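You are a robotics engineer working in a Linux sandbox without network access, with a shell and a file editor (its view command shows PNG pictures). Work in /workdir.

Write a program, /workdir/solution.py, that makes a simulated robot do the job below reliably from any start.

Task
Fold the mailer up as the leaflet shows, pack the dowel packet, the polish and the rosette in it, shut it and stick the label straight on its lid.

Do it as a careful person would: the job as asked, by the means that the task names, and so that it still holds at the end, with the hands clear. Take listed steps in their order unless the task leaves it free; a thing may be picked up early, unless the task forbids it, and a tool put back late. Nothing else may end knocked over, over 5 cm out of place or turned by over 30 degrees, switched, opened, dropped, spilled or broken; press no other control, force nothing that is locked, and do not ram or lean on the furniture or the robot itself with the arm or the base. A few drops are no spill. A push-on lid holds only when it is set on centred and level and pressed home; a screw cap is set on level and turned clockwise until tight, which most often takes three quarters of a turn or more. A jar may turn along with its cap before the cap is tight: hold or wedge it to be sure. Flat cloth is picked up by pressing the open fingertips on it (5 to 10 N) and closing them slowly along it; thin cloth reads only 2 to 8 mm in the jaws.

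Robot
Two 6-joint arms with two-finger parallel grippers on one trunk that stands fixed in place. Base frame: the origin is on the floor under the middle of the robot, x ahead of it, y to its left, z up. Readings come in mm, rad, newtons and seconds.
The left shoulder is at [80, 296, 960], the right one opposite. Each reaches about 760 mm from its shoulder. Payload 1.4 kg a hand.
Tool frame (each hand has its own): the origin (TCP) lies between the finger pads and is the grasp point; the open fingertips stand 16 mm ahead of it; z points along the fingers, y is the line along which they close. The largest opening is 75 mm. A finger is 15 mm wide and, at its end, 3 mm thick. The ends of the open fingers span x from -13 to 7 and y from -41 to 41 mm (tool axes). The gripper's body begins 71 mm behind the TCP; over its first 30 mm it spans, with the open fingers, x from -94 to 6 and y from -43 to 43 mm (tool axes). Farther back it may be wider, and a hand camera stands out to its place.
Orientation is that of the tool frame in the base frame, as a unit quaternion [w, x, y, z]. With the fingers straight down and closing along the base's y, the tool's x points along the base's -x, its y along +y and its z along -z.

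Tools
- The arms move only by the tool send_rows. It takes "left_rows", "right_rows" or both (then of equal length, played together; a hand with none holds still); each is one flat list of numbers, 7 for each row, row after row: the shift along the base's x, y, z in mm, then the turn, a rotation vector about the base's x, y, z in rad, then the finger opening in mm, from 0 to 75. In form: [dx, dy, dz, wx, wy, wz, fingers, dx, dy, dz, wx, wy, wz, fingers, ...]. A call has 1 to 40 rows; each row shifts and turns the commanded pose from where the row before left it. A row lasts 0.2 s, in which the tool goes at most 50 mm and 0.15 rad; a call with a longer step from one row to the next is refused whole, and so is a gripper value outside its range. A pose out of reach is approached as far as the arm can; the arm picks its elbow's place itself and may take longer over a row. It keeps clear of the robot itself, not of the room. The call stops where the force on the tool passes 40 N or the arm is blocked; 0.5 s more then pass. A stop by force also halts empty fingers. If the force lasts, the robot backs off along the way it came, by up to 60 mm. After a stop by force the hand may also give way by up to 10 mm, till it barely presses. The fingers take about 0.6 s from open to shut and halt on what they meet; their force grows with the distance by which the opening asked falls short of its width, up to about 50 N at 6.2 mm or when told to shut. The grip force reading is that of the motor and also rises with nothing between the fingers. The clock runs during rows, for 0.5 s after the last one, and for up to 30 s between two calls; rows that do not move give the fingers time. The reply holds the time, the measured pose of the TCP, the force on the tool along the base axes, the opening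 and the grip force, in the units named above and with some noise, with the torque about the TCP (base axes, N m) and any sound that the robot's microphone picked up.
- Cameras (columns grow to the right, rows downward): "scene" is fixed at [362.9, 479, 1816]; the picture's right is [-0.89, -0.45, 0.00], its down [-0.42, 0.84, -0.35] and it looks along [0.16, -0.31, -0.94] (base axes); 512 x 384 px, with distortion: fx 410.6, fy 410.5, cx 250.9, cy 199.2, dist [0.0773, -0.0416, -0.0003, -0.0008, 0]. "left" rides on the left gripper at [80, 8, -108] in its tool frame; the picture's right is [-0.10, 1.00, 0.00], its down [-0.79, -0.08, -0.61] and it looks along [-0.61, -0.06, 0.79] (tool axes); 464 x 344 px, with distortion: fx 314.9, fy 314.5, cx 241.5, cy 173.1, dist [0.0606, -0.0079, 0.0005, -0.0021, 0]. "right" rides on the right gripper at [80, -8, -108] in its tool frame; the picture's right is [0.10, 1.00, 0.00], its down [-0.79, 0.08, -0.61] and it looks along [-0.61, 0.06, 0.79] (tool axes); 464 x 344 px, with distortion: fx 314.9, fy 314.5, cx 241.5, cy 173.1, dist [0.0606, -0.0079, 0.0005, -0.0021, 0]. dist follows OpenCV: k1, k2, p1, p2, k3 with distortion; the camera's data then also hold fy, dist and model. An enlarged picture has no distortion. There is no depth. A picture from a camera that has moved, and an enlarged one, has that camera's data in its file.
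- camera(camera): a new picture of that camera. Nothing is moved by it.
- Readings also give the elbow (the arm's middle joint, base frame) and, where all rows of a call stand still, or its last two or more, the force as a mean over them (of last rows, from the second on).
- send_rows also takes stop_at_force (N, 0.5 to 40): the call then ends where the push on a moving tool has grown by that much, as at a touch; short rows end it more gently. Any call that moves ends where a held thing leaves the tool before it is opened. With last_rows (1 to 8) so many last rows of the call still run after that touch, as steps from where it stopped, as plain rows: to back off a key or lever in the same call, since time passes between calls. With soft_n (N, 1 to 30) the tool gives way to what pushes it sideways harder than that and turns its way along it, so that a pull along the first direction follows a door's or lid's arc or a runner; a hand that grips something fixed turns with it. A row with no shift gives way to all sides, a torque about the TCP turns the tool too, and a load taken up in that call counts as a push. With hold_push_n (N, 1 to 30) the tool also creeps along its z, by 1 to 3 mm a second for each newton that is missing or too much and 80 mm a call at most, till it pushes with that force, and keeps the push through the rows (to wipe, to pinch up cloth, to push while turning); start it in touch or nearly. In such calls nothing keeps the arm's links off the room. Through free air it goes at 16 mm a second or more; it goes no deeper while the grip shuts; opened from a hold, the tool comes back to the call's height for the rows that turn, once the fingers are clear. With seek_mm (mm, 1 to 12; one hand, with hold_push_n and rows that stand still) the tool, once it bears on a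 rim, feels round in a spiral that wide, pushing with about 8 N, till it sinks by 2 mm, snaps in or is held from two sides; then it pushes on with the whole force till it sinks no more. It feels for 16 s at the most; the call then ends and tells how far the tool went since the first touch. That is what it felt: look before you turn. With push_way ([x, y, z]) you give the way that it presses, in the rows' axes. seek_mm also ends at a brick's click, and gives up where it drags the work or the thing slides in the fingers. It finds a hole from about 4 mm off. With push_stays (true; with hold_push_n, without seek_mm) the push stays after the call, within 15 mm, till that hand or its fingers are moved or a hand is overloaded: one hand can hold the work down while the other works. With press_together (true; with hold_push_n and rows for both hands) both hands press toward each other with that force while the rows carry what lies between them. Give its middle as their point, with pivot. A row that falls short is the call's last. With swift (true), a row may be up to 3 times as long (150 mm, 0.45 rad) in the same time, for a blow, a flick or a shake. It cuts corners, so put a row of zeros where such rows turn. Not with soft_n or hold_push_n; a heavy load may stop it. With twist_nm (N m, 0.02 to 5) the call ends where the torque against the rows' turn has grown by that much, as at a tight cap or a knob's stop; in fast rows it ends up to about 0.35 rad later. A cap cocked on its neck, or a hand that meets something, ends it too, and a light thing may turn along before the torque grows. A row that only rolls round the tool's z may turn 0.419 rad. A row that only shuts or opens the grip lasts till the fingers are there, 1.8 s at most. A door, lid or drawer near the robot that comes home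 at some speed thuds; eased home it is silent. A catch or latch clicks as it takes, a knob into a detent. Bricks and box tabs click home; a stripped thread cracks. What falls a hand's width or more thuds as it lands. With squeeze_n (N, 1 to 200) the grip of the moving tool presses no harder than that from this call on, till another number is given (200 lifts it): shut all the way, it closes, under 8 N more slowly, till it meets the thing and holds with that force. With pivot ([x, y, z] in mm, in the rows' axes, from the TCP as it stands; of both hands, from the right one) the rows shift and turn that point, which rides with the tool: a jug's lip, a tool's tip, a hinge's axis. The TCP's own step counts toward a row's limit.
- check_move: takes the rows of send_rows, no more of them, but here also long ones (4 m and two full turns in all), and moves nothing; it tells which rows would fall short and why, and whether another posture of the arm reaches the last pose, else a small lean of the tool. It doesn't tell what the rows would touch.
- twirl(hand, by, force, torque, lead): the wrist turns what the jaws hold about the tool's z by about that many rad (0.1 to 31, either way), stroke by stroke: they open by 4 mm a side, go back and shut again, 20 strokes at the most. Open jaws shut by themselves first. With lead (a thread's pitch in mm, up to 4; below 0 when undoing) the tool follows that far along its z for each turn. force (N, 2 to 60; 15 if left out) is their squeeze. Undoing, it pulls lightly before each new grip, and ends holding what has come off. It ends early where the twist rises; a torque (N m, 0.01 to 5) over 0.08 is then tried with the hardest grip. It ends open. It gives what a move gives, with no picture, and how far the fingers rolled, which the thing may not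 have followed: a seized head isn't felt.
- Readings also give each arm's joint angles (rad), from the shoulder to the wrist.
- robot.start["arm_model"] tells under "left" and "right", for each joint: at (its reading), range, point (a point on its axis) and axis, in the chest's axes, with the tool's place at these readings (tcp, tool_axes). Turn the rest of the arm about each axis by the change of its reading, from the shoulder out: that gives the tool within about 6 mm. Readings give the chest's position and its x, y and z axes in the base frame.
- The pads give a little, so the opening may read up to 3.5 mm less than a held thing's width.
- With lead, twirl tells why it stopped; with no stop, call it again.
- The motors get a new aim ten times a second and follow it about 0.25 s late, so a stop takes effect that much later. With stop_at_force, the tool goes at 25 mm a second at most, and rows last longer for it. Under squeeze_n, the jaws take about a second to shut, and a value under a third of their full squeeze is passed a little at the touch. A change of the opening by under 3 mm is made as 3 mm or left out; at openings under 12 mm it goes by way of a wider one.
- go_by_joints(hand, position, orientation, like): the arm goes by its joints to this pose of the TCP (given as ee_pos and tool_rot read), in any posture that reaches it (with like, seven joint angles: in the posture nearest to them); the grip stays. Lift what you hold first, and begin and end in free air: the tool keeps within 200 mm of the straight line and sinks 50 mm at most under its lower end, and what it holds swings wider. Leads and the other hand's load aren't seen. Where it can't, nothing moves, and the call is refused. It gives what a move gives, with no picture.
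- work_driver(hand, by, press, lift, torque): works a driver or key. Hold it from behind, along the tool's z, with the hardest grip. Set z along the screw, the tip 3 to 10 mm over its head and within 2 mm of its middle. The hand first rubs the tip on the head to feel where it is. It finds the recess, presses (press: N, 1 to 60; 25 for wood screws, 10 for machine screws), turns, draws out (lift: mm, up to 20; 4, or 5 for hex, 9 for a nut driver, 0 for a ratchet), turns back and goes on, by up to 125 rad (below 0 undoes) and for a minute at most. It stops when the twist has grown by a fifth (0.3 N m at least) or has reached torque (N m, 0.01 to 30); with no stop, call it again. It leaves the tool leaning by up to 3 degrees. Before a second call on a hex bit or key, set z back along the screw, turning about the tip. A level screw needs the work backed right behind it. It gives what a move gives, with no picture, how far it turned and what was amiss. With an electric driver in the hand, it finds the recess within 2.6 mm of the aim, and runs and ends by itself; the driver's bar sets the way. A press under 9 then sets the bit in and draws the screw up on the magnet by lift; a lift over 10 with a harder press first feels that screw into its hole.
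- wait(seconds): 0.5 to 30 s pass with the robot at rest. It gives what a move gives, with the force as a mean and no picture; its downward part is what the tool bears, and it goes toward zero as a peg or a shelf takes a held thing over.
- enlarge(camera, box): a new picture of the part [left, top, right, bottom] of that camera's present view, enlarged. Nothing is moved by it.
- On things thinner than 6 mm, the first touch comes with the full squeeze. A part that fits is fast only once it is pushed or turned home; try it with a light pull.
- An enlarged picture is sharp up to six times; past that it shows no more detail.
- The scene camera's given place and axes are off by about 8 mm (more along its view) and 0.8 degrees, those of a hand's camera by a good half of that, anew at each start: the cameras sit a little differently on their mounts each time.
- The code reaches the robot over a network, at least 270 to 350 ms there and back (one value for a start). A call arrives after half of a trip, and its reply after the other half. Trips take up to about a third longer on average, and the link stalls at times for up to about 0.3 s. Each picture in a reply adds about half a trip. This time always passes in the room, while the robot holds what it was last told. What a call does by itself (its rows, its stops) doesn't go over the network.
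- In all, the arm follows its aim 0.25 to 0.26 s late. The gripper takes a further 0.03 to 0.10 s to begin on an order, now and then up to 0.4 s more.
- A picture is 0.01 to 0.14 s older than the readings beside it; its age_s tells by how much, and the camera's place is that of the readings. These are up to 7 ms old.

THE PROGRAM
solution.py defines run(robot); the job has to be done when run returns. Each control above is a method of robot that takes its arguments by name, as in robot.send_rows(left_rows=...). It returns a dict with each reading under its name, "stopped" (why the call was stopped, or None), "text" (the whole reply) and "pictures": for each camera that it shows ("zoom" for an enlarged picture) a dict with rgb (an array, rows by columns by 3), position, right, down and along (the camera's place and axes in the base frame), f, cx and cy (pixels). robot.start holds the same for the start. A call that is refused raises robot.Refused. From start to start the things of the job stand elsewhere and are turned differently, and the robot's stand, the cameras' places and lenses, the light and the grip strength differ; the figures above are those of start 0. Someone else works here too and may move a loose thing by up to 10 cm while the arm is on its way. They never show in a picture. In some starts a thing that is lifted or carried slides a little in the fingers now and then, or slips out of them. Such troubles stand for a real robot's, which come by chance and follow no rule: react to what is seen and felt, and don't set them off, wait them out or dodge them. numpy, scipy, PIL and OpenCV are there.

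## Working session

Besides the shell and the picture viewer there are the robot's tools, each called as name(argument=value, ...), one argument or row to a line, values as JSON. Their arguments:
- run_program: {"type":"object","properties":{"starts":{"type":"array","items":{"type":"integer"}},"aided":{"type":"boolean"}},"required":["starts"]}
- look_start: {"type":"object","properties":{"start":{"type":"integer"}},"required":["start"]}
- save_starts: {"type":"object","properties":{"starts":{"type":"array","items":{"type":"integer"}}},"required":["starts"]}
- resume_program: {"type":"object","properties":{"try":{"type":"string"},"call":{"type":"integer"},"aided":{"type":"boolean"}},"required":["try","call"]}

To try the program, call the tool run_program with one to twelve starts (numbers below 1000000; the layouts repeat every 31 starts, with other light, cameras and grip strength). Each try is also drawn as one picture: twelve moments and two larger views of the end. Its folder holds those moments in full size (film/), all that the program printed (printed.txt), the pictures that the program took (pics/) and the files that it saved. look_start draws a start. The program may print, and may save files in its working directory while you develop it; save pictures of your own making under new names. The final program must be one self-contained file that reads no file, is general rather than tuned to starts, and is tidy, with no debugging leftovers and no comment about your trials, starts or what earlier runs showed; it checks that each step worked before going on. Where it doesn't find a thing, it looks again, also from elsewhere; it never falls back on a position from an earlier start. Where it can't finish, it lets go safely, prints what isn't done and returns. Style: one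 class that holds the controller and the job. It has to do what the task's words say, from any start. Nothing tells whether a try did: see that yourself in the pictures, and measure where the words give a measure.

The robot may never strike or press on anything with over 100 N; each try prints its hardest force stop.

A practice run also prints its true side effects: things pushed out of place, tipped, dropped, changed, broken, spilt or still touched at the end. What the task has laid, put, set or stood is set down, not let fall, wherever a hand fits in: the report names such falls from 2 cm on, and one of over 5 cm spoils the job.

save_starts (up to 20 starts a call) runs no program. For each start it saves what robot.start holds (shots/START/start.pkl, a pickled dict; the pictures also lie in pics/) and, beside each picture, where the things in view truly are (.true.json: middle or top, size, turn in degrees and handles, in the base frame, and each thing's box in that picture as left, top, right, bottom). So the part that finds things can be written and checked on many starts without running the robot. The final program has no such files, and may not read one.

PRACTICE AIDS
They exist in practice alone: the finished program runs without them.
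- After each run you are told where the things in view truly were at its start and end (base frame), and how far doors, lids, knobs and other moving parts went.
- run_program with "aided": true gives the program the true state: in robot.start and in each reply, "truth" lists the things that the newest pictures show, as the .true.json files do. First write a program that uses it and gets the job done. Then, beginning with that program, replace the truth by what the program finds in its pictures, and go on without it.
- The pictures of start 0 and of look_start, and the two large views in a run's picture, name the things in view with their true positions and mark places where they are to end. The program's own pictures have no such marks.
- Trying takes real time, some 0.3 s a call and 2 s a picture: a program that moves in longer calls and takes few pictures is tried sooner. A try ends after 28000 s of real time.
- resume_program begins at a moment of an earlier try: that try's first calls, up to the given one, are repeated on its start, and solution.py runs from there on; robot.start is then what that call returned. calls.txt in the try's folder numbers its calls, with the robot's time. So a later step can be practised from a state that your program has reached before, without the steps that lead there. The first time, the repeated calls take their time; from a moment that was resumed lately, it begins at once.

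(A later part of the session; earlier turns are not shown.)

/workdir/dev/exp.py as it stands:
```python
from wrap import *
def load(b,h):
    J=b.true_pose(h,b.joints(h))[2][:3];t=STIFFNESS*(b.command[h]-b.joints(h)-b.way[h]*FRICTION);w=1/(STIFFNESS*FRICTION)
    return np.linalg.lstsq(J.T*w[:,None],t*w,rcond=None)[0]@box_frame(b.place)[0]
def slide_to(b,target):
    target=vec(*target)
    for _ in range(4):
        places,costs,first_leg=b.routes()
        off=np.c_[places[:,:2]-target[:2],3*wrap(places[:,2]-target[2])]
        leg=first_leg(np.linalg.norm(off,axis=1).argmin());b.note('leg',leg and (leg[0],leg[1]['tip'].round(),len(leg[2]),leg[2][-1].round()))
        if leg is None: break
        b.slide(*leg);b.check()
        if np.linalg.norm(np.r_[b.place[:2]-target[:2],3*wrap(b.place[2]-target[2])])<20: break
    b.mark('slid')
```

```bash
cd /workdir; cat solution.py; ls dev dev/src; wc -l dev/src/*; cat dev/src/10_head.py dev/src/20_arm.py
```

```text
import sys; sys.path.insert(0,'/workdir/dev')
from exp import *
def run(robot):
    b=Dev(robot,('050',486));b.watching=0;b.trust=1
    b.angles.update({'left back ear':-13,'right back ear':-13,'lid':13,'back wall':88})
    try:
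        slide_to(b,(385,65,-96))
        for _ in range(5): b.fold_once()
    except Exception: b.say(traceback.format_exc())
dev:
__pycache__
base.py
build.sh
cal1.py
cal2.py
cal3.py
cal4.py
dev.py
dry.py
ed.py
exp.py
job.py
l.sh
lag.py
layouts.pkl
lib.py
mont.py
off.py
rect.py
src
tip.py
vis.py
wrap.py

dev/src:
10_head.py
20_arm.py
30_vision.py
40_find.py
45_inspect.py
50_plan.py
60_fold.py
70_do.py
80_job.py
  381 dev/src/10_head.py
  329 dev/src/20_arm.py
  233 dev/src/30_vision.py
  126 dev/src/40_find.py
   91 dev/src/45_inspect.py
  180 dev/src/50_plan.py
  138 dev/src/60_fold.py
  124 dev/src/70_do.py
   85 dev/src/80_job.py
 1687 total
"""Fold a mailer from its flat blank, pack three things in it, shut it and label it.

Units are mm, N and degrees; joint angles are in rad. Poses are those of the true fingertips. The box's own frame
has its origin under the middle of the base, x to the right of the box, y toward the lid and z up.
"""
from itertools import product

import cv2
import numpy as np
from scipy.ndimage import distance_transform_edt, map_coordinates, uniform_filter1d
from scipy.optimize import least_squares
from scipy.sparse import csr_matrix
from scipy.sparse.csgraph import dijkstra
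from scipy.spatial import cKDTree
from scipy.spatial.distance import cdist
from scipy.spatial.transform import Rotation

TABLE = 740.0
CARD = 3.0
X, Y, Z = np.eye(3)
MIDDLE = np.array([450.0, 150.0, TABLE])

SIDES = {"left": -1, "right": 1}
OTHER = {"left": "right", "right": "left"}
JOINTS = [0, 1, 3, 4, 5, 6]
TIP = np.array([-1.0, 0.0, 16.0])
DOWN = np.diag([-1.0, 1.0, -1.0])
FRICTION = np.radians([0.36, 1.45, 0.95, 0.85, 0.9, 0.78])
# Spread of the commanded pose (shift, turn) and of the joints' friction: at first, and what each move adds.
DOUBT = np.r_[[3.0] * 3, [0.008] * 3, 0.25 * FRICTION]
DRIFT = np.r_[[0.25] * 3, [0.0004] * 3, 0.015 * FRICTION]
DEADBAND = np.radians([0.05, 0.05, 0.07, 0.1, 0.1, 0.3])
PLAY = np.radians([0.2, 0.08, 0.05, 0.06, 0.1, 0.09])
STIFFNESS = np.array([80e3, 80e3, 80e3, 11e3, 11e3, 11e3])
# Spread of an arm's errors: joint zeros, foot shift and tilt, camera shift and turn, sag, link lengths.
ARM_ERRORS = np.r_[0.015, 0.03, 0.03, 0.04, 0.04, 0.05, [10.0] * 3, 0.006, 0.012, 0.005, [4.5] * 3, [0.007] * 3,
                   0.002, 0.002, 0.01, [3.0] * 4]
ARM_USUAL = np.r_[np.zeros(10), -0.022, np.zeros(10), -5, 0, -2, -3]

# Balls that cover a hand, from the fingertips back: x, y, z from the tips, the finger they ride on, radius.
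HAND = np.array([(x, s * y, z, s, r) for x, y, z, r in
                 [(0, 1, -5, 6), (-1, 2, -17, 7), (-13, 2, -20, 7), (-4, 5, -38, 10), (-24, 5, -40, 10),
                  (-7, 9, -60, 13), (-30, 9, -60, 13), (-50, 9, -66, 13),
                  (-10, 12, -80, 15), (-44, 12, -80, 15), (-78, 12, -82, 15)] for s in (-1, 1)]
                + [(x, y, -101, 0, 17) for x in (-9, -44, -78) for y in (-40, -14, 14, 40)]
                + [(-44, 0, -140, 0, 36), (-44, 0, -182, 0, 38), (8, 0, -135, 0, 14), (35, 0, -133, 0, 13),
                   (58, 0, -130, 0, 13), (84, 0, -127, 0, 26)], float)
# Points along the four edges of a finger, from the tip of its pad.
FINGER = np.array([(x, y, -back) for back in np.arange(0, 56, 1.5)
                   for x in (7, -7 - 0.75 * back) for y in (0, np.interp(back, (0, 2, 28, 58), (1.5, 3, 7, 19)))])
# Balls along the links: link, part of its length, radius.
ARM = [(2, 0.5, 40), (1, 1.0, 42), (1, 0.8, 38), (1, 0.6, 40), (1, 0.4, 44), (1, 0.2, 50), (1, 0.0, 52), (0, 0.6, 45)]
RADII = np.r_[HAND[:, 4], [r for _, _, r in ARM]]
# How much nearer each ball may come to the card and the table while the fingers work on them.
TOUCH = np.r_[[60] * 6, [16] * 16, np.zeros(len(RADII) - 22)]

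# The blank's right half: parent, a point on the hinge, the way out from the hinge, outline.
HALF_BLANK = {
    "base": (None, (0, 0), (0, 1), [(0, -51.6), (93.2, -51.6), (93.2, 51.6), (0, 51.6)]),
    "front wall": ("base", (0, -51.6), (0, -1),
                   [(0, -93), (5.2, -94.4), (9.1, -98.2), (10.5, -103.8), (89.7, -103.8), (89.7, -51.6), (0, -51.6)]),
    "back wall": ("base", (0, 51.6), (0, 1), [(0, 51.6), (89.7, 51.6), (89.7, 104.6), (0, 104.6)]),
    "lid": ("back wall", (0, 104.6), (0, 1), [(0, 104.6), (81.5, 104.6), (81.5, 204), (0, 204)]),
    "tuck": ("lid", (0, 204), (0, 1),
             [(0, 204), (77, 204), (77, 229.5), (75.6, 237), (70.7, 245.3), (63, 250.2), (55, 251.7), (0, 251.7)]),
    "front ear": ("front wall", (89.7, -72), (1, 0),
                  [(89.7, -101.8), (111, -100.4), (135.5, -85.8), (135.5, -58.3), (131.5, -54), (89.7, -54)]),
    "back ear": ("back wall", (89.7, 72), (1, 0),
                 [(89.7, 54.7), (131.5, 54.7), (135.7, 58.5), (135.7, 86), (111, 100.6), (89.7, 102.3)]),
    "wing": ("lid", (81.5, 162), (1, 0), [(81.5, 107), (88.5, 108.3), (96.5, 112), (104.5, 118.5), (112, 127.5),
                                          (125.4, 149.5), (125.4, 182.5), (81.5, 197.5)]),
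    "outer wall": ("base", (93.2, 0), (1, 0),
                   [(93.2, -51.6), (100, -52.6), (146.2, -52.6), (146.2, 52.4), (100, 52.4), (93.2, 51.6)]),
    "wall top": ("outer wall", (146.2, 0), (1, 0), [(146.2, -48.8), (153.15, -48.4), (153.15, 48.4), (146.2, 48.8)]),
    "inner wall": ("wall top", (153.15, 0), (1, 0), [(153.15, -48.4), (202, -45.7), (202, -9), (204.4, -8),
                                                     (204.4, 8), (202, 9), (202, 45.7), (153.15, 48.4)]),
}
# Each wall with the last panel in its row, and the row's length.
ROWS = {"front wall": ("front wall", 52.2), "back wall": ("tuck", 200.1),
        "left outer wall": ("left inner wall", 108.8), "right outer wall": ("right inner wall", 108.8)}
SLOT = (83.6, 88.0, 10.7)
# A crease gives way at this moment for each mm of its length, and keeps a share of the angle beyond its give.
CREASE, KEEPS, GIVE = 0.75, 0.64, 14.0
BALANCE = np.array([0.0, 52.0, 0.0])

# The things to pack: length, width (0 if round), height.
THINGS = {"dowel packet": (56, 36, 20), "polish": (45, 0, 18), "rosette": (42, 0, 18)}
LABEL = (60.0, 80.0)
FEEDER = (120.0, 118.0, 75.0)
CELL = 4.0
GRID = np.stack(np.meshgrid(np.arange(120, 1000, CELL), np.arange(-680, 760, CELL), [TABLE], indexing="ij"), -1)[:, :, 0]


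def vec(*a):
    return np.array(a, float)


def unit(v):
    return v / np.linalg.norm(v, axis=-1, keepdims=True)


def exp(v):
    return cv2.Rodrigues(np.asarray(v, float))[0]


def log(R):
    w = 0.5 * vec(R[2, 1] - R[1, 2], R[0, 2] - R[2, 0], R[1, 0] - R[0, 1])
    s, c = np.linalg.norm(w), 0.5 * (np.trace(R) - 1)
    if s < 1e-4:
        return w if c > 0 else cv2.Rodrigues(R)[0].ravel()
    return w * np.arctan2(s, c) / s


def turn(axis, degrees):
    return exp(np.asarray(axis) * np.radians(degrees))


def cos(degrees):
    return np.cos(np.radians(degrees))


def sin(degrees):
    return np.sin(np.radians(degrees))


def heading(v):
    return np.degrees(np.arctan2(v[1], v[0]))


def wrap(degrees, period=360):
    return (degrees + period / 2) % period - period / 2


def cross(a, b):
    return np.stack([a[..., 1] * b[..., 2] - a[..., 2] * b[..., 1], a[..., 2] * b[..., 0] - a[..., 0] * b[..., 2],
                     a[..., 0] * b[..., 1] - a[..., 1] * b[..., 0]], -1)


def dot(a, b):
    return (a * b).sum(-1)


def tool_axes(along, across):
    """Axes of a hand whose fingers point one way and close as nearly as they can along another."""
    z = unit(np.asarray(along, float))
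    y = unit(across - z * (z @ across))
    return np.array([cross(y, z), y, z]).T


def pusher(push, tilt, lean, flip):
    """Axes of a hand that closes along a level way; its tips tilt ahead along that way and lean to its left."""
    tilted = turn(cross(Z, push), -tilt)
    return tool_axes(tilted @ turn(push, lean) @ -Z, flip * tilted @ push)


def leaning(rng, most, count):
    """Random axes of a hand that points down or leans by up to so much."""
    angles = rng.uniform((0, 0, -180), (360, most, 180), (count, 3))
    return Rotation.from_euler("ZYZ", angles, degrees=True).as_matrix() @ DOWN


def reaching(foot, tips):
    """Axes of a hand that leans out from its arm's foot as suits the reach to these places."""
    out = (tips - foot)[..., :2]
    tilt = np.interp(np.linalg.norm(out, axis=-1), (250, 450, 680), (0, -22, -52))
    return Rotation.from_euler("ZY", np.stack([heading(out.T), tilt], -1), degrees=True).as_matrix() @ DOWN


def levers(tcp, R, points, axes):
    """How far the hand's weight hangs out from the shoulder, the elbow and the wrist."""
    return cross(tcp + R @ vec(-40, 0, -120) - points[1:4], axes[1:4])[:, 2]


def camera_axes(pic):
    u, _, vt = np.linalg.svd(np.array([pic["right"], pic["down"], pic["along"]], float).T)
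    return u @ vt


def pixel(d, pic):
    """Pixels of points given in the camera's own axes."""
    z = np.maximum(d[..., 2], 1.0)
    x, y = d[..., 0] / z, d[..., 1] / z
    k = pic.get("dist", np.zeros(5))
    r2 = np.minimum(x * x + y * y, 2.0)
    m = 1 + k[0] * r2 + k[1] * r2 * r2
    return np.stack([pic["f"] * (x * m + 2 * k[2] * x * y + k[3] * (r2 + 2 * x * x)) + pic["cx"],
                     pic.get("fy", pic["f"]) * (y * m + k[2] * (r2 + 2 * y * y) + 2 * k[3] * x * y) + pic["cy"]], -1)


def project(points, pic):
    return pixel((points - pic["at"]) @ pic["R"], pic)


def rays(uv, pic):
    """Unit rays through pixels, in the base frame."""
    d = np.zeros(np.shape(uv)[:-1] + (3,)) + Z
    for _ in range(4):
        d[..., :2] += (uv - pixel(d, pic)) / pic["f"]
    return unit(d) @ pic["R"].T


def sample(image, uv, outside=0.0):
    return map_coordinates(image, np.moveaxis(uv[..., ::-1], -1, 0), order=1, cval=outside)


def on_plane(uv, pic, z):
    """Where the rays through pixels meet a level plane."""
    d = rays(np.asarray(uv, float), pic)
    return pic["at"] + d * ((z - pic["at"][2]) / np.minimum(d[..., 2], -1e-3))[..., None]


def blobs(mask):
    """Outlines of the separate parts of a mask."""
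    found = cv2.findContours(mask.astype(np.uint8), cv2.RETR_EXTERNAL, cv2.CHAIN_APPROX_NONE)[0]
    return [contour[:, 0] for contour in found if len(contour) > 12]


def filled(shape, polygon):
    return cv2.fillPoly(np.zeros(shape, np.uint8), [np.round(polygon).astype(np.int32)], 1) > 0


def hull(points):
    return cv2.convexHull(np.asarray(points, np.float32))[:, 0]


def block(middle, size, yaw=0.0):
    """Points through a box, or a disc if it has no width, that stands at a place on the table."""
    length, width, height = size
    if width:
        plan = np.array(list(product(*(np.linspace(-a / 2, a / 2, int(a / 10) + 2) for a in (length, width)))))
    else:
        plan = np.array([(r * cos(a), r * sin(a)) for r in (length / 5, length / 2) for a in range(0, 360, 20)])
    points = [np.c_[plan, np.full(len(plan), z)] for z in np.linspace(0, height, int(height / 12) + 2)]
    return np.concatenate(points) @ turn(Z, yaw).T + vec(middle[0], middle[1], TABLE)


def disc(radius):
    return cv2.getStructuringElement(cv2.MORPH_ELLIPSE, (2 * radius + 1,) * 2)


def blank_panels():
    """Each panel's hinge, its map (4 pixels a mm), and points over its face and along its rim."""
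    panels = {}
    for part, (parent, hinge, way, outline) in HALF_BLANK.items():
        outline = np.array(outline, float)
        if way[0] == 0:
            layouts = [(part, parent, 1, np.r_[outline, outline[::-1] * [-1, 1]])]
        else:
            layouts = [(f"{side} {part}", parent if parent in panels else f"{side} {parent}", s, outline[::s] * [s, 1])
                       for side, s in SIDES.items()]
        for name, mother, s, polygon in layouts:
            polygon = polygon[(polygon[:, 0] != 0) | (part == "front wall") & (polygon[:, 1] < -60)]
            loops = [polygon] + [vec((a, -SLOT[2]), (a, SLOT[2]), (b, SLOT[2]), (b, -SLOT[2]))
                                 for a, b in (SLOT[:2], (-SLOT[1], -SLOT[0])) if part == "base"]
            rim, normals = [], []
            for loop in loops:
                for a, b in zip(loop, np.roll(loop, -1, 0)):
                    length = np.linalg.norm(b - a)
                    count = int((length - 1) / 4)
                    for u in (np.arange(count) + 0.5) / max(count, 1):
                        rim.append([*(a + (b - a) * (1.5 + u * (length - 3)) / length), CARD / 2])
                        normals.append([(b - a)[1] / length, (a - b)[0] / length, 0])
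            corner = polygon.min(0) - 1
            image = np.zeros((4 * (np.ptp(polygon, axis=0) + 2)).astype(int)[::-1], np.uint8)
            cv2.fillPoly(image, [np.round(4 * (loop - corner)).astype(np.int32) for loop in loops], 1)
            face = np.argwhere(image[14::28, 14::28])[:, ::-1] * 7 + 3.5 + corner
            out = vec(s * way[0], way[1], 0)
            panels[name] = dict(parent=mother, hinge=vec(s * hinge[0], hinge[1], CARD / 2), out=out, axis=cross(out, Z),
                                corner=corner, map=image, rim=np.array(rim), normals=np.array(normals),
                                points=np.r_[rim, np.c_[face, np.full(len(face), CARD / 2)]],
                                chain=[name] + (panels[mother]["chain"] if mother else []))
            reach = (polygon - panels[name]["hinge"][:2]) @ out[:2]
            panels[name]["moment"] = CREASE * np.ptp(polygon[reach < 1] @ cross(out, Z)[:2])
    return panels


PANELS = blank_panels()
NAMES = list(PANELS)


def panel_frames(angles):
    """For each panel, the turn and shift that take it from the flat blank to its folded place."""
    frames = {"base": (np.eye(3), np.zeros(3))}
    for name in NAMES[1:]:
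        panel = PANELS[name]
        R, t = frames[panel["parent"]]
        folded = R @ turn(panel["axis"], angles[name])
        frames[name] = folded, t + (R - folded) @ panel["hinge"]
    return frames


def card_points(angles):
    return np.concatenate([PANELS[name]["points"] @ R.T + t for name, (R, t) in panel_frames(angles).items()])


def over(name, points):
    """Which points, given in the flat blank's frame, lie over or under a panel."""
    panel = PANELS[name]
    size = np.array(panel["map"].shape[::-1])
    u, v = np.clip(4 * (points[:, :2] - panel["corner"]) + 0.5, 0, size - 1).astype(int).T
    return panel["map"][v, u] > 0


def touching(angles, name, point, R, lead):
    """Where a pad's tip is when its finger touches a panel's outer face near a point, and the way that it pushes.

    The finger is the one on the side of the tool's y given by lead; with lead 0 the fingers are shut."""
    axes, shift = panel_frames(angles)[name]
    finger = np.concatenate([FINGER * [1, side, 1] for side in ([lead] if lead else [1, -1])])
    points = finger @ R.T @ axes + point
    return axes @ (point - points[over(name, points), 2].max(initial=0) * Z) + shift, axes[:, 2]
< truncated lines 367-501 >
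...ts."""
        c, fix = self.chain[hand], self.fix[hand]
        tilt, (offset, upper, fore, knuckle) = exp(fix[9:12]), c["bones"] + fix[21:25]
        Rs = tilt.T @ Rs
        w = (tips - MIDDLE - fix[6:9]) @ tilt + MIDDLE - Rs @ c["hand"] - c["foot"]
        out = unit(w * [1, 1, 0])
        side, z = cross(Z, out), Rs[..., 2]
        pitch = np.arctan2(dot(z, out), z[..., 2]) % (2 * np.pi)
        r, h = dot(w, out) - offset - knuckle * np.sin(pitch), w[..., 2] - knuckle * np.cos(pitch)
        bend = np.arccos(np.clip((r * r + h * h - upper ** 2 - fore ** 2) / (2 * upper * fore), -1, 1))
        lean = np.arctan2(r, h) - np.arctan2(fore * np.sin(bend), upper + fore * np.cos(bend))
        q = np.stack([-np.arctan2(out[..., 1], out[..., 0]), lean, bend, pitch - lean - bend,
                      np.arcsin(np.clip(dot(z, side), -1, 1)),
                      np.arctan2(-dot(Rs[..., 0], side), dot(Rs[..., 1], side))], -1)
        q = q * c["sign"] + c["zero"] - fix[:6]
        low, high = c["range"].T
        return q, np.minimum(np.minimum(q - low, high - q).min(-1), bend - 0.3)

    def balls(self, hand, q, opening):
        """Centres of the balls that cover an arm, for many joint angles at once."""
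        c, fix = self.chain[hand], self.fix[hand]
        a = np.moveaxis((q + fix[:6] - c["zero"]) * c["sign"], -1, 0)[..., None]
        out = X * np.cos(a[0]) - Y * np.sin(a[0])
        side = cross(Z, out)
        bones = c["bones"] + fix[21:25]
        points = [c["foot"] + bones[0] * out]
        for length, pitch in zip(bones[1:], np.cumsum(a[1:4], 0)):
            along = out * np.sin(pitch) + Z * np.cos(pitch)
            points.append(points[-1] + length * along)
        z, y = along * np.cos(a[4]) + side * np.sin(a[4]), side * np.cos(a[4]) - along * np.sin(a[4])
        y = y * np.cos(a[5]) + cross(y, z) * np.sin(a[5])
        local = HAND[:, :3] + c["hand"] + np.multiply.outer(opening, HAND[:, 3])[..., None] * Y / 2
        centres = np.concatenate([points[3][..., None, :] + local @ np.stack([cross(y, z), y, z], -2),
                                  np.stack([points[i] + u * (points[i + 1] - points[i]) for i, u, _ in ARM], -2)], -2)
        return (centres - MIDDLE) @ exp(fix[9:12]).T + MIDDLE + fix[6:9]

    def inverse(self, hand, tip, R, q=None):
        """Joint angles for a true fingertip pose."""
        weight = vec(1, 1, 1, 120, 120, 120)
        low, high = self.chain[hand]["range"].T + [[0.03], [-0.03]]
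        low[2] += 0.25
        q = np.clip(self.solve(hand, tip, R)[0] if q is None else q, low, high)
        for _ in range(30):
            p1, R1, J = self.true_pose(hand, q)
            e = np.r_[tip - p1, log(R @ R1.T)] * weight
            if np.linalg.norm(e) < 0.05:
                break
            J = J * weight[:, None]
            step = np.linalg.solve(J.T @ J + 10 * np.eye(6), J.T @ e)
            q = np.clip(q + step * min(1.0, 0.4 / np.abs(step).max()), low, high)
        if np.linalg.norm(e) > 5:
            raise Failure(f"the {hand} hand cannot reach {np.round(tip)}")
        return q

    def joints(self, hand):
        """The motors' angles, steadied with the reading of the TCP."""
        q = np.array(self.now[hand + "_joint angles"], float)[JOINTS]
        p, _, points, axes = self.forward(hand, q)
        J = cross(axes, p - points).T
        return q + J.T @ np.linalg.solve(J @ J.T + 200 ** 2 * np.eye(3), self.now[hand + "_ee_pos"] - p)

    def links(self, hand):
        return self.joints(hand) - PLAY * self.way[hand]

    def pose(self, hand):
        return self.true_pose(hand, self.links(hand))[:2]

    def goal(self, hand):
        return self.true_pose(hand, self.aim[hand])[:2]

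    def force(self, hand):
        return np.array(self.now[hand + "_wrist_force"], float)

    def width(self, hand):
        return self.now[hand + "_gripper_width"]

    # ---------------------------------------------------------------- motion

    def call(self, name, **args):
        reply = getattr(self.robot, name)(**args)
        if "left_ee_pos" in reply:
            self.now = reply
        return reply

    def play(self, plans, **options):
        """Send lists of (commanded joint angles, opening), one list for each hand."""
        count = max(len(plan) for plan in plans.values())
        for first in range(0, count, 40):
            args = {}
            for hand, plan in plans.items():
                rows = []
                p0, R0 = self.forward(hand, self.command[hand])[:2]
                for i in range(first, min(count, first + 40)):
                    self.command[hand], self.grip[hand] = plan[min(i, len(plan) - 1)]
                    p1, R1 = self.forward(hand, self.command[hand])[:2]
                    rows += [*(p1 - p0), *log(R1 @ R0.T), self.grip[hand]]
                    p0, R0 = p1, R1
                args[hand + "_rows"] = [float(v) for v in rows]
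            reply = self.call("send_rows", **args, **options)
            if reply["stopped"] or "out of reach" in reply["text"]:
                reply["stopped"] = reply["stopped"] or "out of reach"
                for hand in plans:
                    self.command[hand], self.aim[hand] = self.joints(hand), self.links(hand)
                    self.doubt[hand][:6, :6] += np.diag((4 * DOUBT[:6]) ** 2)
                break
        return reply

    def burden(self, hand, q):
        """How the joints' friction scales with the weight that they bear in a posture."""
        return np.r_[1, (0.05, 0.6, 0.85) + np.abs(levers(*self.forward(hand, q))) / (400, 700, 330), 1, 1]

    def track(self, hand, path):
        """Commands that take the joints along (angles, opening, force), ahead of their friction, and ease out."""
        plan, last, at = [], self.command[hand], self.links(hand)
        lead = np.clip((last - at) / (self.friction[hand] * self.burden(hand, at) + PLAY), -1, 1)
        for q, grip, force in path:
            friction, moves = self.friction[hand] * self.burden(hand, q), np.abs(q - at) > DEADBAND
            self.way[hand] = np.where(moves, np.sign(q - at), self.way[hand])
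            lead, at = np.where(moves, self.way[hand], lead), np.where(moves, q, at)
            steps = [at + lead * (friction + PLAY)]
            if force is not None:
                give = self.true_pose(hand, q)[2][:3].T @ force / STIFFNESS
                ahead = np.where(np.abs(q - self.aim[hand]) > 4e-4, lead, np.tanh(give / 0.005))
                steps = [q + give + ahead * (friction + PLAY)]
            if not plan and np.abs(steps[0] - q + self.aim[hand] - last).max() > 0.01:
                steps.insert(0, steps[0] - q + self.aim[hand])
            for step in steps:
                (p0, R0), (p1, R1) = self.forward(hand, last)[:2], self.forward(hand, step)[:2]
                n = int(max(np.linalg.norm(p1 - p0) / 46, np.linalg.norm(log(R1 @ R0.T)) / 0.135)) + 1
                plan += [(last + (step - last) * (i + 1) / n, grip) for i in range(n)]
                last = step
            self.aim[hand] = q
        before = plan[-2][0] if len(plan) > 1 else self.command[hand]
        return plan[:-1] + [(before + share * (last - before), plan[-1][1]) for share in (0.55, 0.85, 1, 1)]

    def learn_friction(self, hand, before):
        """After a move through free air, the joints' lags show their friction and where the command truly stands."""
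        q, way = self.joints(hand), self.way[hand]
        burden, inverse = way * self.burden(hand, q), np.linalg.inv(self.true_pose(hand, q)[2])
        surplus = self.command[hand] - q - burden * self.friction[hand]
        k = (np.abs(q - before) > 0.002) | (way * surplus > 0)
        H, P = np.c_[inverse, np.diag(burden)][k], self.doubt[hand] + np.diag(DRIFT ** 2)
        noise = inverse[k] * (DOUBT[:6] / 3) ** 2 @ inverse[k].T + 0.0025 ** 2 * np.eye(k.sum())
        gain = P @ H.T @ np.linalg.inv(H @ P @ H.T + noise)
        change = gain @ surplus[k]
        self.command[hand], self.doubt[hand] = self.command[hand] - inverse @ change[:6], P - gain @ H @ P
        self.friction[hand] = np.clip(self.friction[hand] + change[6:], 0.4 * FRICTION, 2 * FRICTION)

    def trace(self, hand, stops, step):
        """Joint path along straight lines through stops of (tip, axes, opening, force); None keeps a value."""
        q, grip, path = self.aim[hand], self.grip[hand], []
        p0, R0 = self.goal(hand)
        for stop in stops:
            p1, R1, opening, force = (*stop, None, None, None)[:4]
            p1, R1 = p0 if p1 is None else p1, R0 if R1 is None else R1
            start, grip = grip, grip if opening is None else float(opening)
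            spin = log(R1 @ R0.T)
            n = int(max(np.linalg.norm(p1 - p0) / step, np.linalg.norm(spin) / min(0.12, step / 100),
                        abs(grip - start) / (2 * step))) + 1
            for u in (np.arange(n) + 1) / n:
                q = self.inverse(hand, p0 + (p1 - p0) * u, exp(spin * u) @ R0, q)
                path.append((q, start + (grip - start) * u, force))
            p0, R0 = p1, R1
        return path

    def move(self, hand, *stops, step=15.0, exact=None, rest=0, **options):
        return self.move_both({hand: stops}, step, exact, rest, **options)

    def move_both(self, stops, step=15.0, exact=None, rest=0, **options):
        """With exact (mm), the move ends in free air and is repeated till the tips are that near their goal."""
        before = {hand: self.joints(hand) for hand in stops}
        paths = {hand: self.trace(hand, way, step) for hand, way in stops.items()}
        plans = {hand: self.track(hand, path) for hand, path in paths.items()}
        reply = self.play({hand: plan + plan[-1:] * (1 if exact else rest) for hand, plan in plans.items()}, **options)
        for again in (True, True, True, False) if exact and not reply["stopped"] else ():
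            plans = {}
            for hand in before:
                self.learn_friction(hand, before[hand])
                (p, R), (goal, axes) = self.pose(hand), self.goal(hand)
                if again and np.linalg.norm(np.r_[p - goal, 50 * log(R @ axes.T)]) > exact:
                    plans[hand] = self.track(hand, [(self.aim[hand], self.grip[hand], None)])
            before = {hand: self.joints(hand) for hand in plans}
            if plans:
                self.play(plans)
        return reply

    def map_room(self, without=None):
        """Work out how far each place over the table is from all that stands on it, but for the mailer."""
        groups = [thing["points"] for name, thing in self.things.items() if name != without]
        index = np.round((np.concatenate([self.clutter, self.feeder, *groups]) - GRID[0, 0]) / (2 * CELL)).astype(int)
        free = np.ones((*GRID[::2, ::2].shape[:2], 64), bool)
        free[tuple(index[((index >= 0) & (index < free.shape)).all(1)].T)] = free[-1, -1, -1] = False
        self.room = 2 * CELL * distance_transform_edt(free).astype(np.float32) - 2

    def clearance(self, points):
        """How far points are from the robot's stand and from the things on the table."""
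        x, y, z = np.moveaxis(points, -1, 0)
        plate = np.hypot(np.maximum(x - 168, 0), np.maximum(z - 853, 0))
        feet = np.hypot(np.maximum(np.hypot(x - 60, np.abs(y) - 300) - 62, 0), np.maximum(z - 985, 0))
        index = np.moveaxis(points - GRID[0, 0], -1, 0) / (2 * CELL)
        return np.min([plate, feet, map_coordinates(self.room, index, order=1, mode="nearest")], 0)

    def gaps(self, balls, card=None, place=None, other=None, touch=0.0):
        """Each ball's distance from the table, the card, the robot's body, the other things and the other arm."""
        gap = np.hypot(np.maximum(balls[..., 2] - TABLE, 0), np.maximum(self.edge - balls[..., 0], 0))
        if card is not None:
            M, origin = box_frame(place)
            gap = np.minimum(gap, card.query((balls - origin) @ M, distance_upper_bound=100)[0] - CARD / 2)
        gap = np.minimum(gap + touch, self.clearance(balls))
        if other is not None:
            gap = np.minimum(gap, (cdist(balls.reshape(-1, 3), other) - RADII).min(1).reshape(gap.shape))
        return gap - RADII

    def surroundings(self, hand):
        other = self.balls(OTHER[hand], self.links(OTHER[hand]), self.width(OTHER[hand]))
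        card = None if self.place is None else cKDTree(card_points(self.angles))
        return card, self.place, other

    def travel(self, hand, goal, opening=None, load=0.0):
        """Go by the joints, round whatever is in the way; a load reaches that far round the fingertips."""
        start, around = self.aim[hand], self.surroundings(hand)
        opening = self.grip[hand] if opening is None else opening
        extra = load * (np.arange(len(RADII)) < 2)

        def spare(q):
            return np.minimum(*(self.gaps(self.balls(hand, q, w), *around) for w in (opening, self.grip[hand]))) - extra

        def line(a, b, step):
            n = int(np.abs((b - a) * [1.3, 1.3, 1.1, 0.8, 0.8, 0.6]).max() / step) + 1
            return a + (b - a) * (np.arange(n)[:, None] + 1) / n

        def clear(route):
            q = np.concatenate([line(a, b, 0.035) for a, b in zip(route, route[1:])])
            needs = [np.minimum(spare(end) - 1 + 40 * np.abs(q - end).max(1)[:, None], 25) for end in (start, goal)]
            return (spare(q) > np.minimum(*needs)).all()

        def raised(q, amount):
            return np.clip(q + amount * (vec(0, -0.4, 0, 0.25, 0, 0) + self.rng.normal(0, 0.18, 6)), low, high)

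        low, high = self.chain[hand]["range"].T + [[0.1], [-0.1]]
        low[2] += 0.45
        routes = [[start, goal]]
        for amount in np.linspace(0.3, 2.5, 120):
            routes += [[start, raised((start + goal) / 2, amount), goal],
                       [start, raised(start, amount / 2), raised(goal, amount / 2), goal]]
        route = next((route for route in routes if clear(route)), None)
        if route is None:
            raise Failure(f"the {hand} arm finds no free way")
        self.away = [other for other in self.away if other != hand] + [hand]
        path = [(q, opening, None) for a, b in zip(route, route[1:]) for q in line(a, b, 0.075)]
        plan, before = self.track(hand, path), self.joints(hand)
        if self.play({hand: plan + plan[-1:]})["stopped"]:
            raise Failure(f"the {hand} arm met something on its way")
        self.learn_friction(hand, before)

    def go(self, hand, tip, R, opening=None, load=0.0):
        self.travel(hand, self.inverse(hand, tip, R), opening, load)

    def park(self, *hands):
        """Take these hands aside, the one that moved last first."""
        for hand in [hand for hand in self.away[::-1] if hand in hands]:
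            out = vec(0.45, -0.9 * SIDES[hand], 0)
            self.go(hand, self.chain[hand]["foot"] + 270 * out, turn(Z, heading(out)) @ DOWN)
            self.away.remove(hand)
```

```bash
cd /workdir; sed -n 240,381p dev/src/10_head.py; sed -n 1,62p dev/src/20_arm.py
```

```text
def blank_panels():
    """Each panel's hinge, its map (4 pixels a mm), and points over its face and along its rim."""
    panels = {}
    for part, (parent, hinge, way, outline) in HALF_BLANK.items():
        outline = np.array(outline, float)
        if way[0] == 0:
            layouts = [(part, parent, 1, np.r_[outline, outline[::-1] * [-1, 1]])]
        else:
            layouts = [(f"{side} {part}", parent if parent in panels else f"{side} {parent}", s, outline[::s] * [s, 1])
                       for side, s in SIDES.items()]
        for name, mother, s, polygon in layouts:
            polygon = polygon[(polygon[:, 0] != 0) | (part == "front wall") & (polygon[:, 1] < -60)]
            loops = [polygon] + [vec((a, -SLOT[2]), (a, SLOT[2]), (b, SLOT[2]), (b, -SLOT[2]))
                                 for a, b in (SLOT[:2], (-SLOT[1], -SLOT[0])) if part == "base"]
            rim, normals = [], []
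            for loop in loops:
                for a, b in zip(loop, np.roll(loop, -1, 0)):
                    length = np.linalg.norm(b - a)
                    count = int((length - 1) / 4)
                    for u in (np.arange(count) + 0.5) / max(count, 1):
                        rim.append([*(a + (b - a) * (1.5 + u * (length - 3)) / length), CARD / 2])
                        normals.append([(b - a)[1] / length, (a - b)[0] / length, 0])
            corner = polygon.min(0) - 1
            image = np.zeros((4 * (np.ptp(polygon, axis=0) + 2)).astype(int)[::-1], np.uint8)
            cv2.fillPoly(image, [np.round(4 * (loop - corner)).astype(np.int32) for loop in loops], 1)
            face = np.argwhere(image[14::28, 14::28])[:, ::-1] * 7 + 3.5 + corner
            out = vec(s * way[0], way[1], 0)
            panels[name] = dict(parent=mother, hinge=vec(s * hinge[0], hinge[1], CARD / 2), out=out, axis=cross(out, Z),
                                corner=corner, map=image, rim=np.array(rim), normals=np.array(normals),
                                points=np.r_[rim, np.c_[face, np.full(len(face), CARD / 2)]],
                                chain=[name] + (panels[mother]["chain"] if mother else []))
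            reach = (polygon - panels[name]["hinge"][:2]) @ out[:2]
            panels[name]["moment"] = CREASE * np.ptp(polygon[reach < 1] @ cross(out, Z)[:2])
    return panels


PANELS = blank_panels()
NAMES = list(PANELS)


def panel_frames(angles):
    """For each panel, the turn and shift that take it from the flat blank to its folded place."""
    frames = {"base": (np.eye(3), np.zeros(3))}
    for name in NAMES[1:]:
        panel = PANELS[name]
        R, t = frames[panel["parent"]]
        folded = R @ turn(panel["axis"], angles[name])
        frames[name] = folded, t + (R - folded) @ panel["hinge"]
    return frames


def card_points(angles):
    return np.concatenate([PANELS[name]["points"] @ R.T + t for name, (R, t) in panel_frames(angles).items()])


def over(name, points):
    """Which points, given in the flat blank's frame, lie over or under a panel."""
    panel = PANELS[name]
    size = np.array(panel["map"].shape[::-1])
    u, v = np.clip(4 * (points[:, :2] - panel["corner"]) + 0.5, 0, size - 1).astype(int).T
    return panel["map"][v, u] > 0


def touching(angles, name, point, R, lead):
    """Where a pad's tip is when its finger touches a panel's outer face near a point, and the way that it pushes.

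    The finger is the one on the side of the tool's y given by lead; with lead 0 the fingers are shut."""
    axes, shift = panel_frames(angles)[name]
    finger = np.concatenate([FINGER * [1, side, 1] for side in ([lead] if lead else [1, -1])])
    points = finger @ R.T @ axes + point
    return axes @ (point - points[over(name, points), 2].max(initial=0) * Z) + shift, axes[:, 2]


def sole(R, opening=0.0):
    """How far the fingers' lowest corner lies below the middle of their tips."""
    return -min(((FINGER * [1, s, 1] + s * opening / 2 * Y) @ R[2]).min() for s in (1, -1))


def span(rest):
    """How far a crease that rests at an angle bends on before it gives way."""
    return max(rest, 0) * (1 / KEEPS - 1) + GIVE


def spring(name, rest, angle):
    """The moment with which a crease resists at an angle."""
    return PANELS[name]["moment"] * np.clip((angle - rest) / span(rest), 0.02, 1)


def sprung(angle):
    """The angle to which a crease springs back from this one."""
    return KEEPS * (angle - GIVE)


def bowed(angles, names, point, push):
    """The angles of the creases between a push on a point and the crease that it works on."""
    panels = {name: PANELS[name] for name in names}
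    return {name: angles[name] + span(angles[name]) * min(push * (point - p["hinge"]) @ p["out"] / p["moment"], 1)
            for name, p in panels.items()}


def needed_press(holds, tips, forces):
    """How hard each of some points must be held down, for the mailer neither to slide nor to tip under these pushes."""
    twist = np.abs(cross(tips - holds[:, None], forces)[..., 2]) / np.where(np.abs(holds[:, :1]) < 93.2, 90, 45)
    press = (forces[:, 2] + (np.linalg.norm(forces[:, :2], axis=1) + twist) / 0.55).max(1)
    for way, edge in ((X, 93.2), (-X, 93.2), (Y, 51.6), (-Y, 51.6)):
        tipping = (forces[:, 2] * (edge - tips @ way) + forces @ way * tips[:, 2]).max()
        lever = edge - holds @ way
        hinged = tipping + forces[:, 2].max() * 60 * (lever < -53) - 65
        press = np.maximum(press, np.where(lever > 0, (tipping - 50) / np.maximum(lever, 1), hinged))
    return press


def guesses(**ranges):
    """All combinations of some folds' angles."""
    return [dict(zip(ranges, angles)) for angles in product(*ranges.values())]


def stop(tip, R, opening=0.0, folds=None, force=0 * Z):
    """A pose on a hand's way in the box's frame, with the folds that have changed by then and the push it takes."""
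    return dict(tip=tip, R=R, opening=opening, folds=folds or {}, force=force)


def cast(origin, directions, frames):
    """The panel that each ray meets first (-1 for none), and how far off."""
    first, distance = np.full(len(directions), -1), np.full(len(directions), 1e5)
    for name, (R, t) in frames.items():
        o, d = (origin - t) @ R, directions @ R
        far = ((CARD if o[2] > CARD / 2 else 0) - o[2]) / np.where(d[:, 2] == 0, 1e-9, d[:, 2])
        hit = over(name, o + far[:, None] * d) & (far > 0) & (far < distance)
        first[hit], distance[hit] = NAMES.index(name), far[hit]
    return first, distance


def box_frame(place):
    return turn(Z, place[2]), vec(place[0], place[1], TABLE)


class Failure(Exception):
    """A step that could not be done."""


class MailerJob:
    """The controller of both arms, and the job."""

    def __init__(self, robot):
        self.robot = robot
        self.now = robot.start
        self.lens = robot.start["pictures"]
        self.rng = np.random.default_rng(0)
        self.chain, self.mount, self.fix, self.apex = {}, {}, {}, {}
        self.aim, self.command, self.friction, self.doubt, self.way, self.grip = {}, {}, {}, {}, {}, {}
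        self.scene_fix = np.zeros(6)
        self.sightings, self.away = [], list(SIDES)
        self.place, self.angles = None, dict.fromkeys(NAMES[1:], 0.0)
        self.edge, self.end, self.clutter, self.things = 0.0, -1000.0, np.zeros((0, 3)), {}
        self.label, self.feeder = None, np.zeros((0, 3))
        self.map_room()
        for hand in SIDES:
            self.chain[hand] = self.read_chain(robot.start["arm_model"][hand])
            self.fix[hand] = np.zeros(len(ARM_ERRORS))
            self.chain[hand]["zero"] += self.chain[hand]["at"] - self.solve(hand, *self.true_pose(
                hand, self.chain[hand]["at"])[:2])[0]
            self.fix[hand] = ARM_USUAL.copy()
            self.aim[hand], self.command[hand] = self.joints(hand), self.joints(hand)
            self.friction[hand], self.doubt[hand], self.way[hand] = FRICTION.copy(), np.diag(DOUBT ** 2), np.zeros(6)
            self.grip[hand] = 75.0
            p, R = self.forward(hand, self.aim[hand])[:2]
            self.mount[hand] = R.T @ (self.lens[hand]["position"] - p), R.T @ camera_axes(self.lens[hand])

    # ---------------------------------------------------------------- kinematics

    def read_chain(self, model):
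        lift = vec(*self.now["chest position"]).round(-1)
        axes, points = unit(np.array(model["axis"], float)[JOINTS]), np.array(model["point"])[JOINTS] + lift
        u, _, vt = np.linalg.svd(np.array(model["tool_axes"], float).T)
        tcp, wrist = np.array(model["tcp"]) + lift, points[4] + axes[4] * dot(points[5] - points[4], axes[4])
        foot = vec(*points[0, :2], points[1, 2])
        return dict(at=np.array(model["at"])[JOINTS], range=np.array(model["range"])[JOINTS], point=points, axis=axes,
                    tcp=tcp, R=u @ vt, foot=foot, hand=(tcp - wrist) @ u @ vt + TIP, zero=np.zeros(6),
                    sign=np.where([1, 0, 0, 0, 1, 1], -np.sign(axes[0, 2]), 1),
                    bones=np.linalg.norm(np.diff([foot, *points[1:4], wrist], axis=0), axis=1))

    def forward(self, hand, q):
        """TCP pose by the motors' model, with the joints' points and axes."""
        c = self.chain[hand]
        R, t, points, axes = np.eye(3), np.zeros(3), [], []
        for point, axis, angle in zip(c["point"], c["axis"], q - c["at"]):
            points.append(R @ point + t)
            axes.append(R @ axis)
            R = R @ exp(axis * angle)
            t = points[-1] - R @ point
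        return R @ c["tcp"] + t, R @ c["R"], np.array(points), np.array(axes)

    def true_pose(self, hand, q, fix=None):
        """Fingertip pose with the calibration applied, and its Jacobian."""
        fix = self.fix[hand] if fix is None else fix
        p, R, points, axes = self.forward(hand, q + fix[:6])
        sag = fix[18:21] * levers(p, R, points, axes) / 100
        move = sag @ cross(axes[1:4], p - points[1:4]) + fix[21:25] @ unit(np.diff(points[:5], axis=0))
        tilt = exp(fix[9:12])
        R = tilt @ exp(sag @ axes[1:4]) @ R
        tip = tilt @ (p + move - MIDDLE) + MIDDLE + fix[6:9] + R @ TIP
        return tip, R, np.vstack([cross(axes, p + R @ TIP - points).T, axes.T])
```

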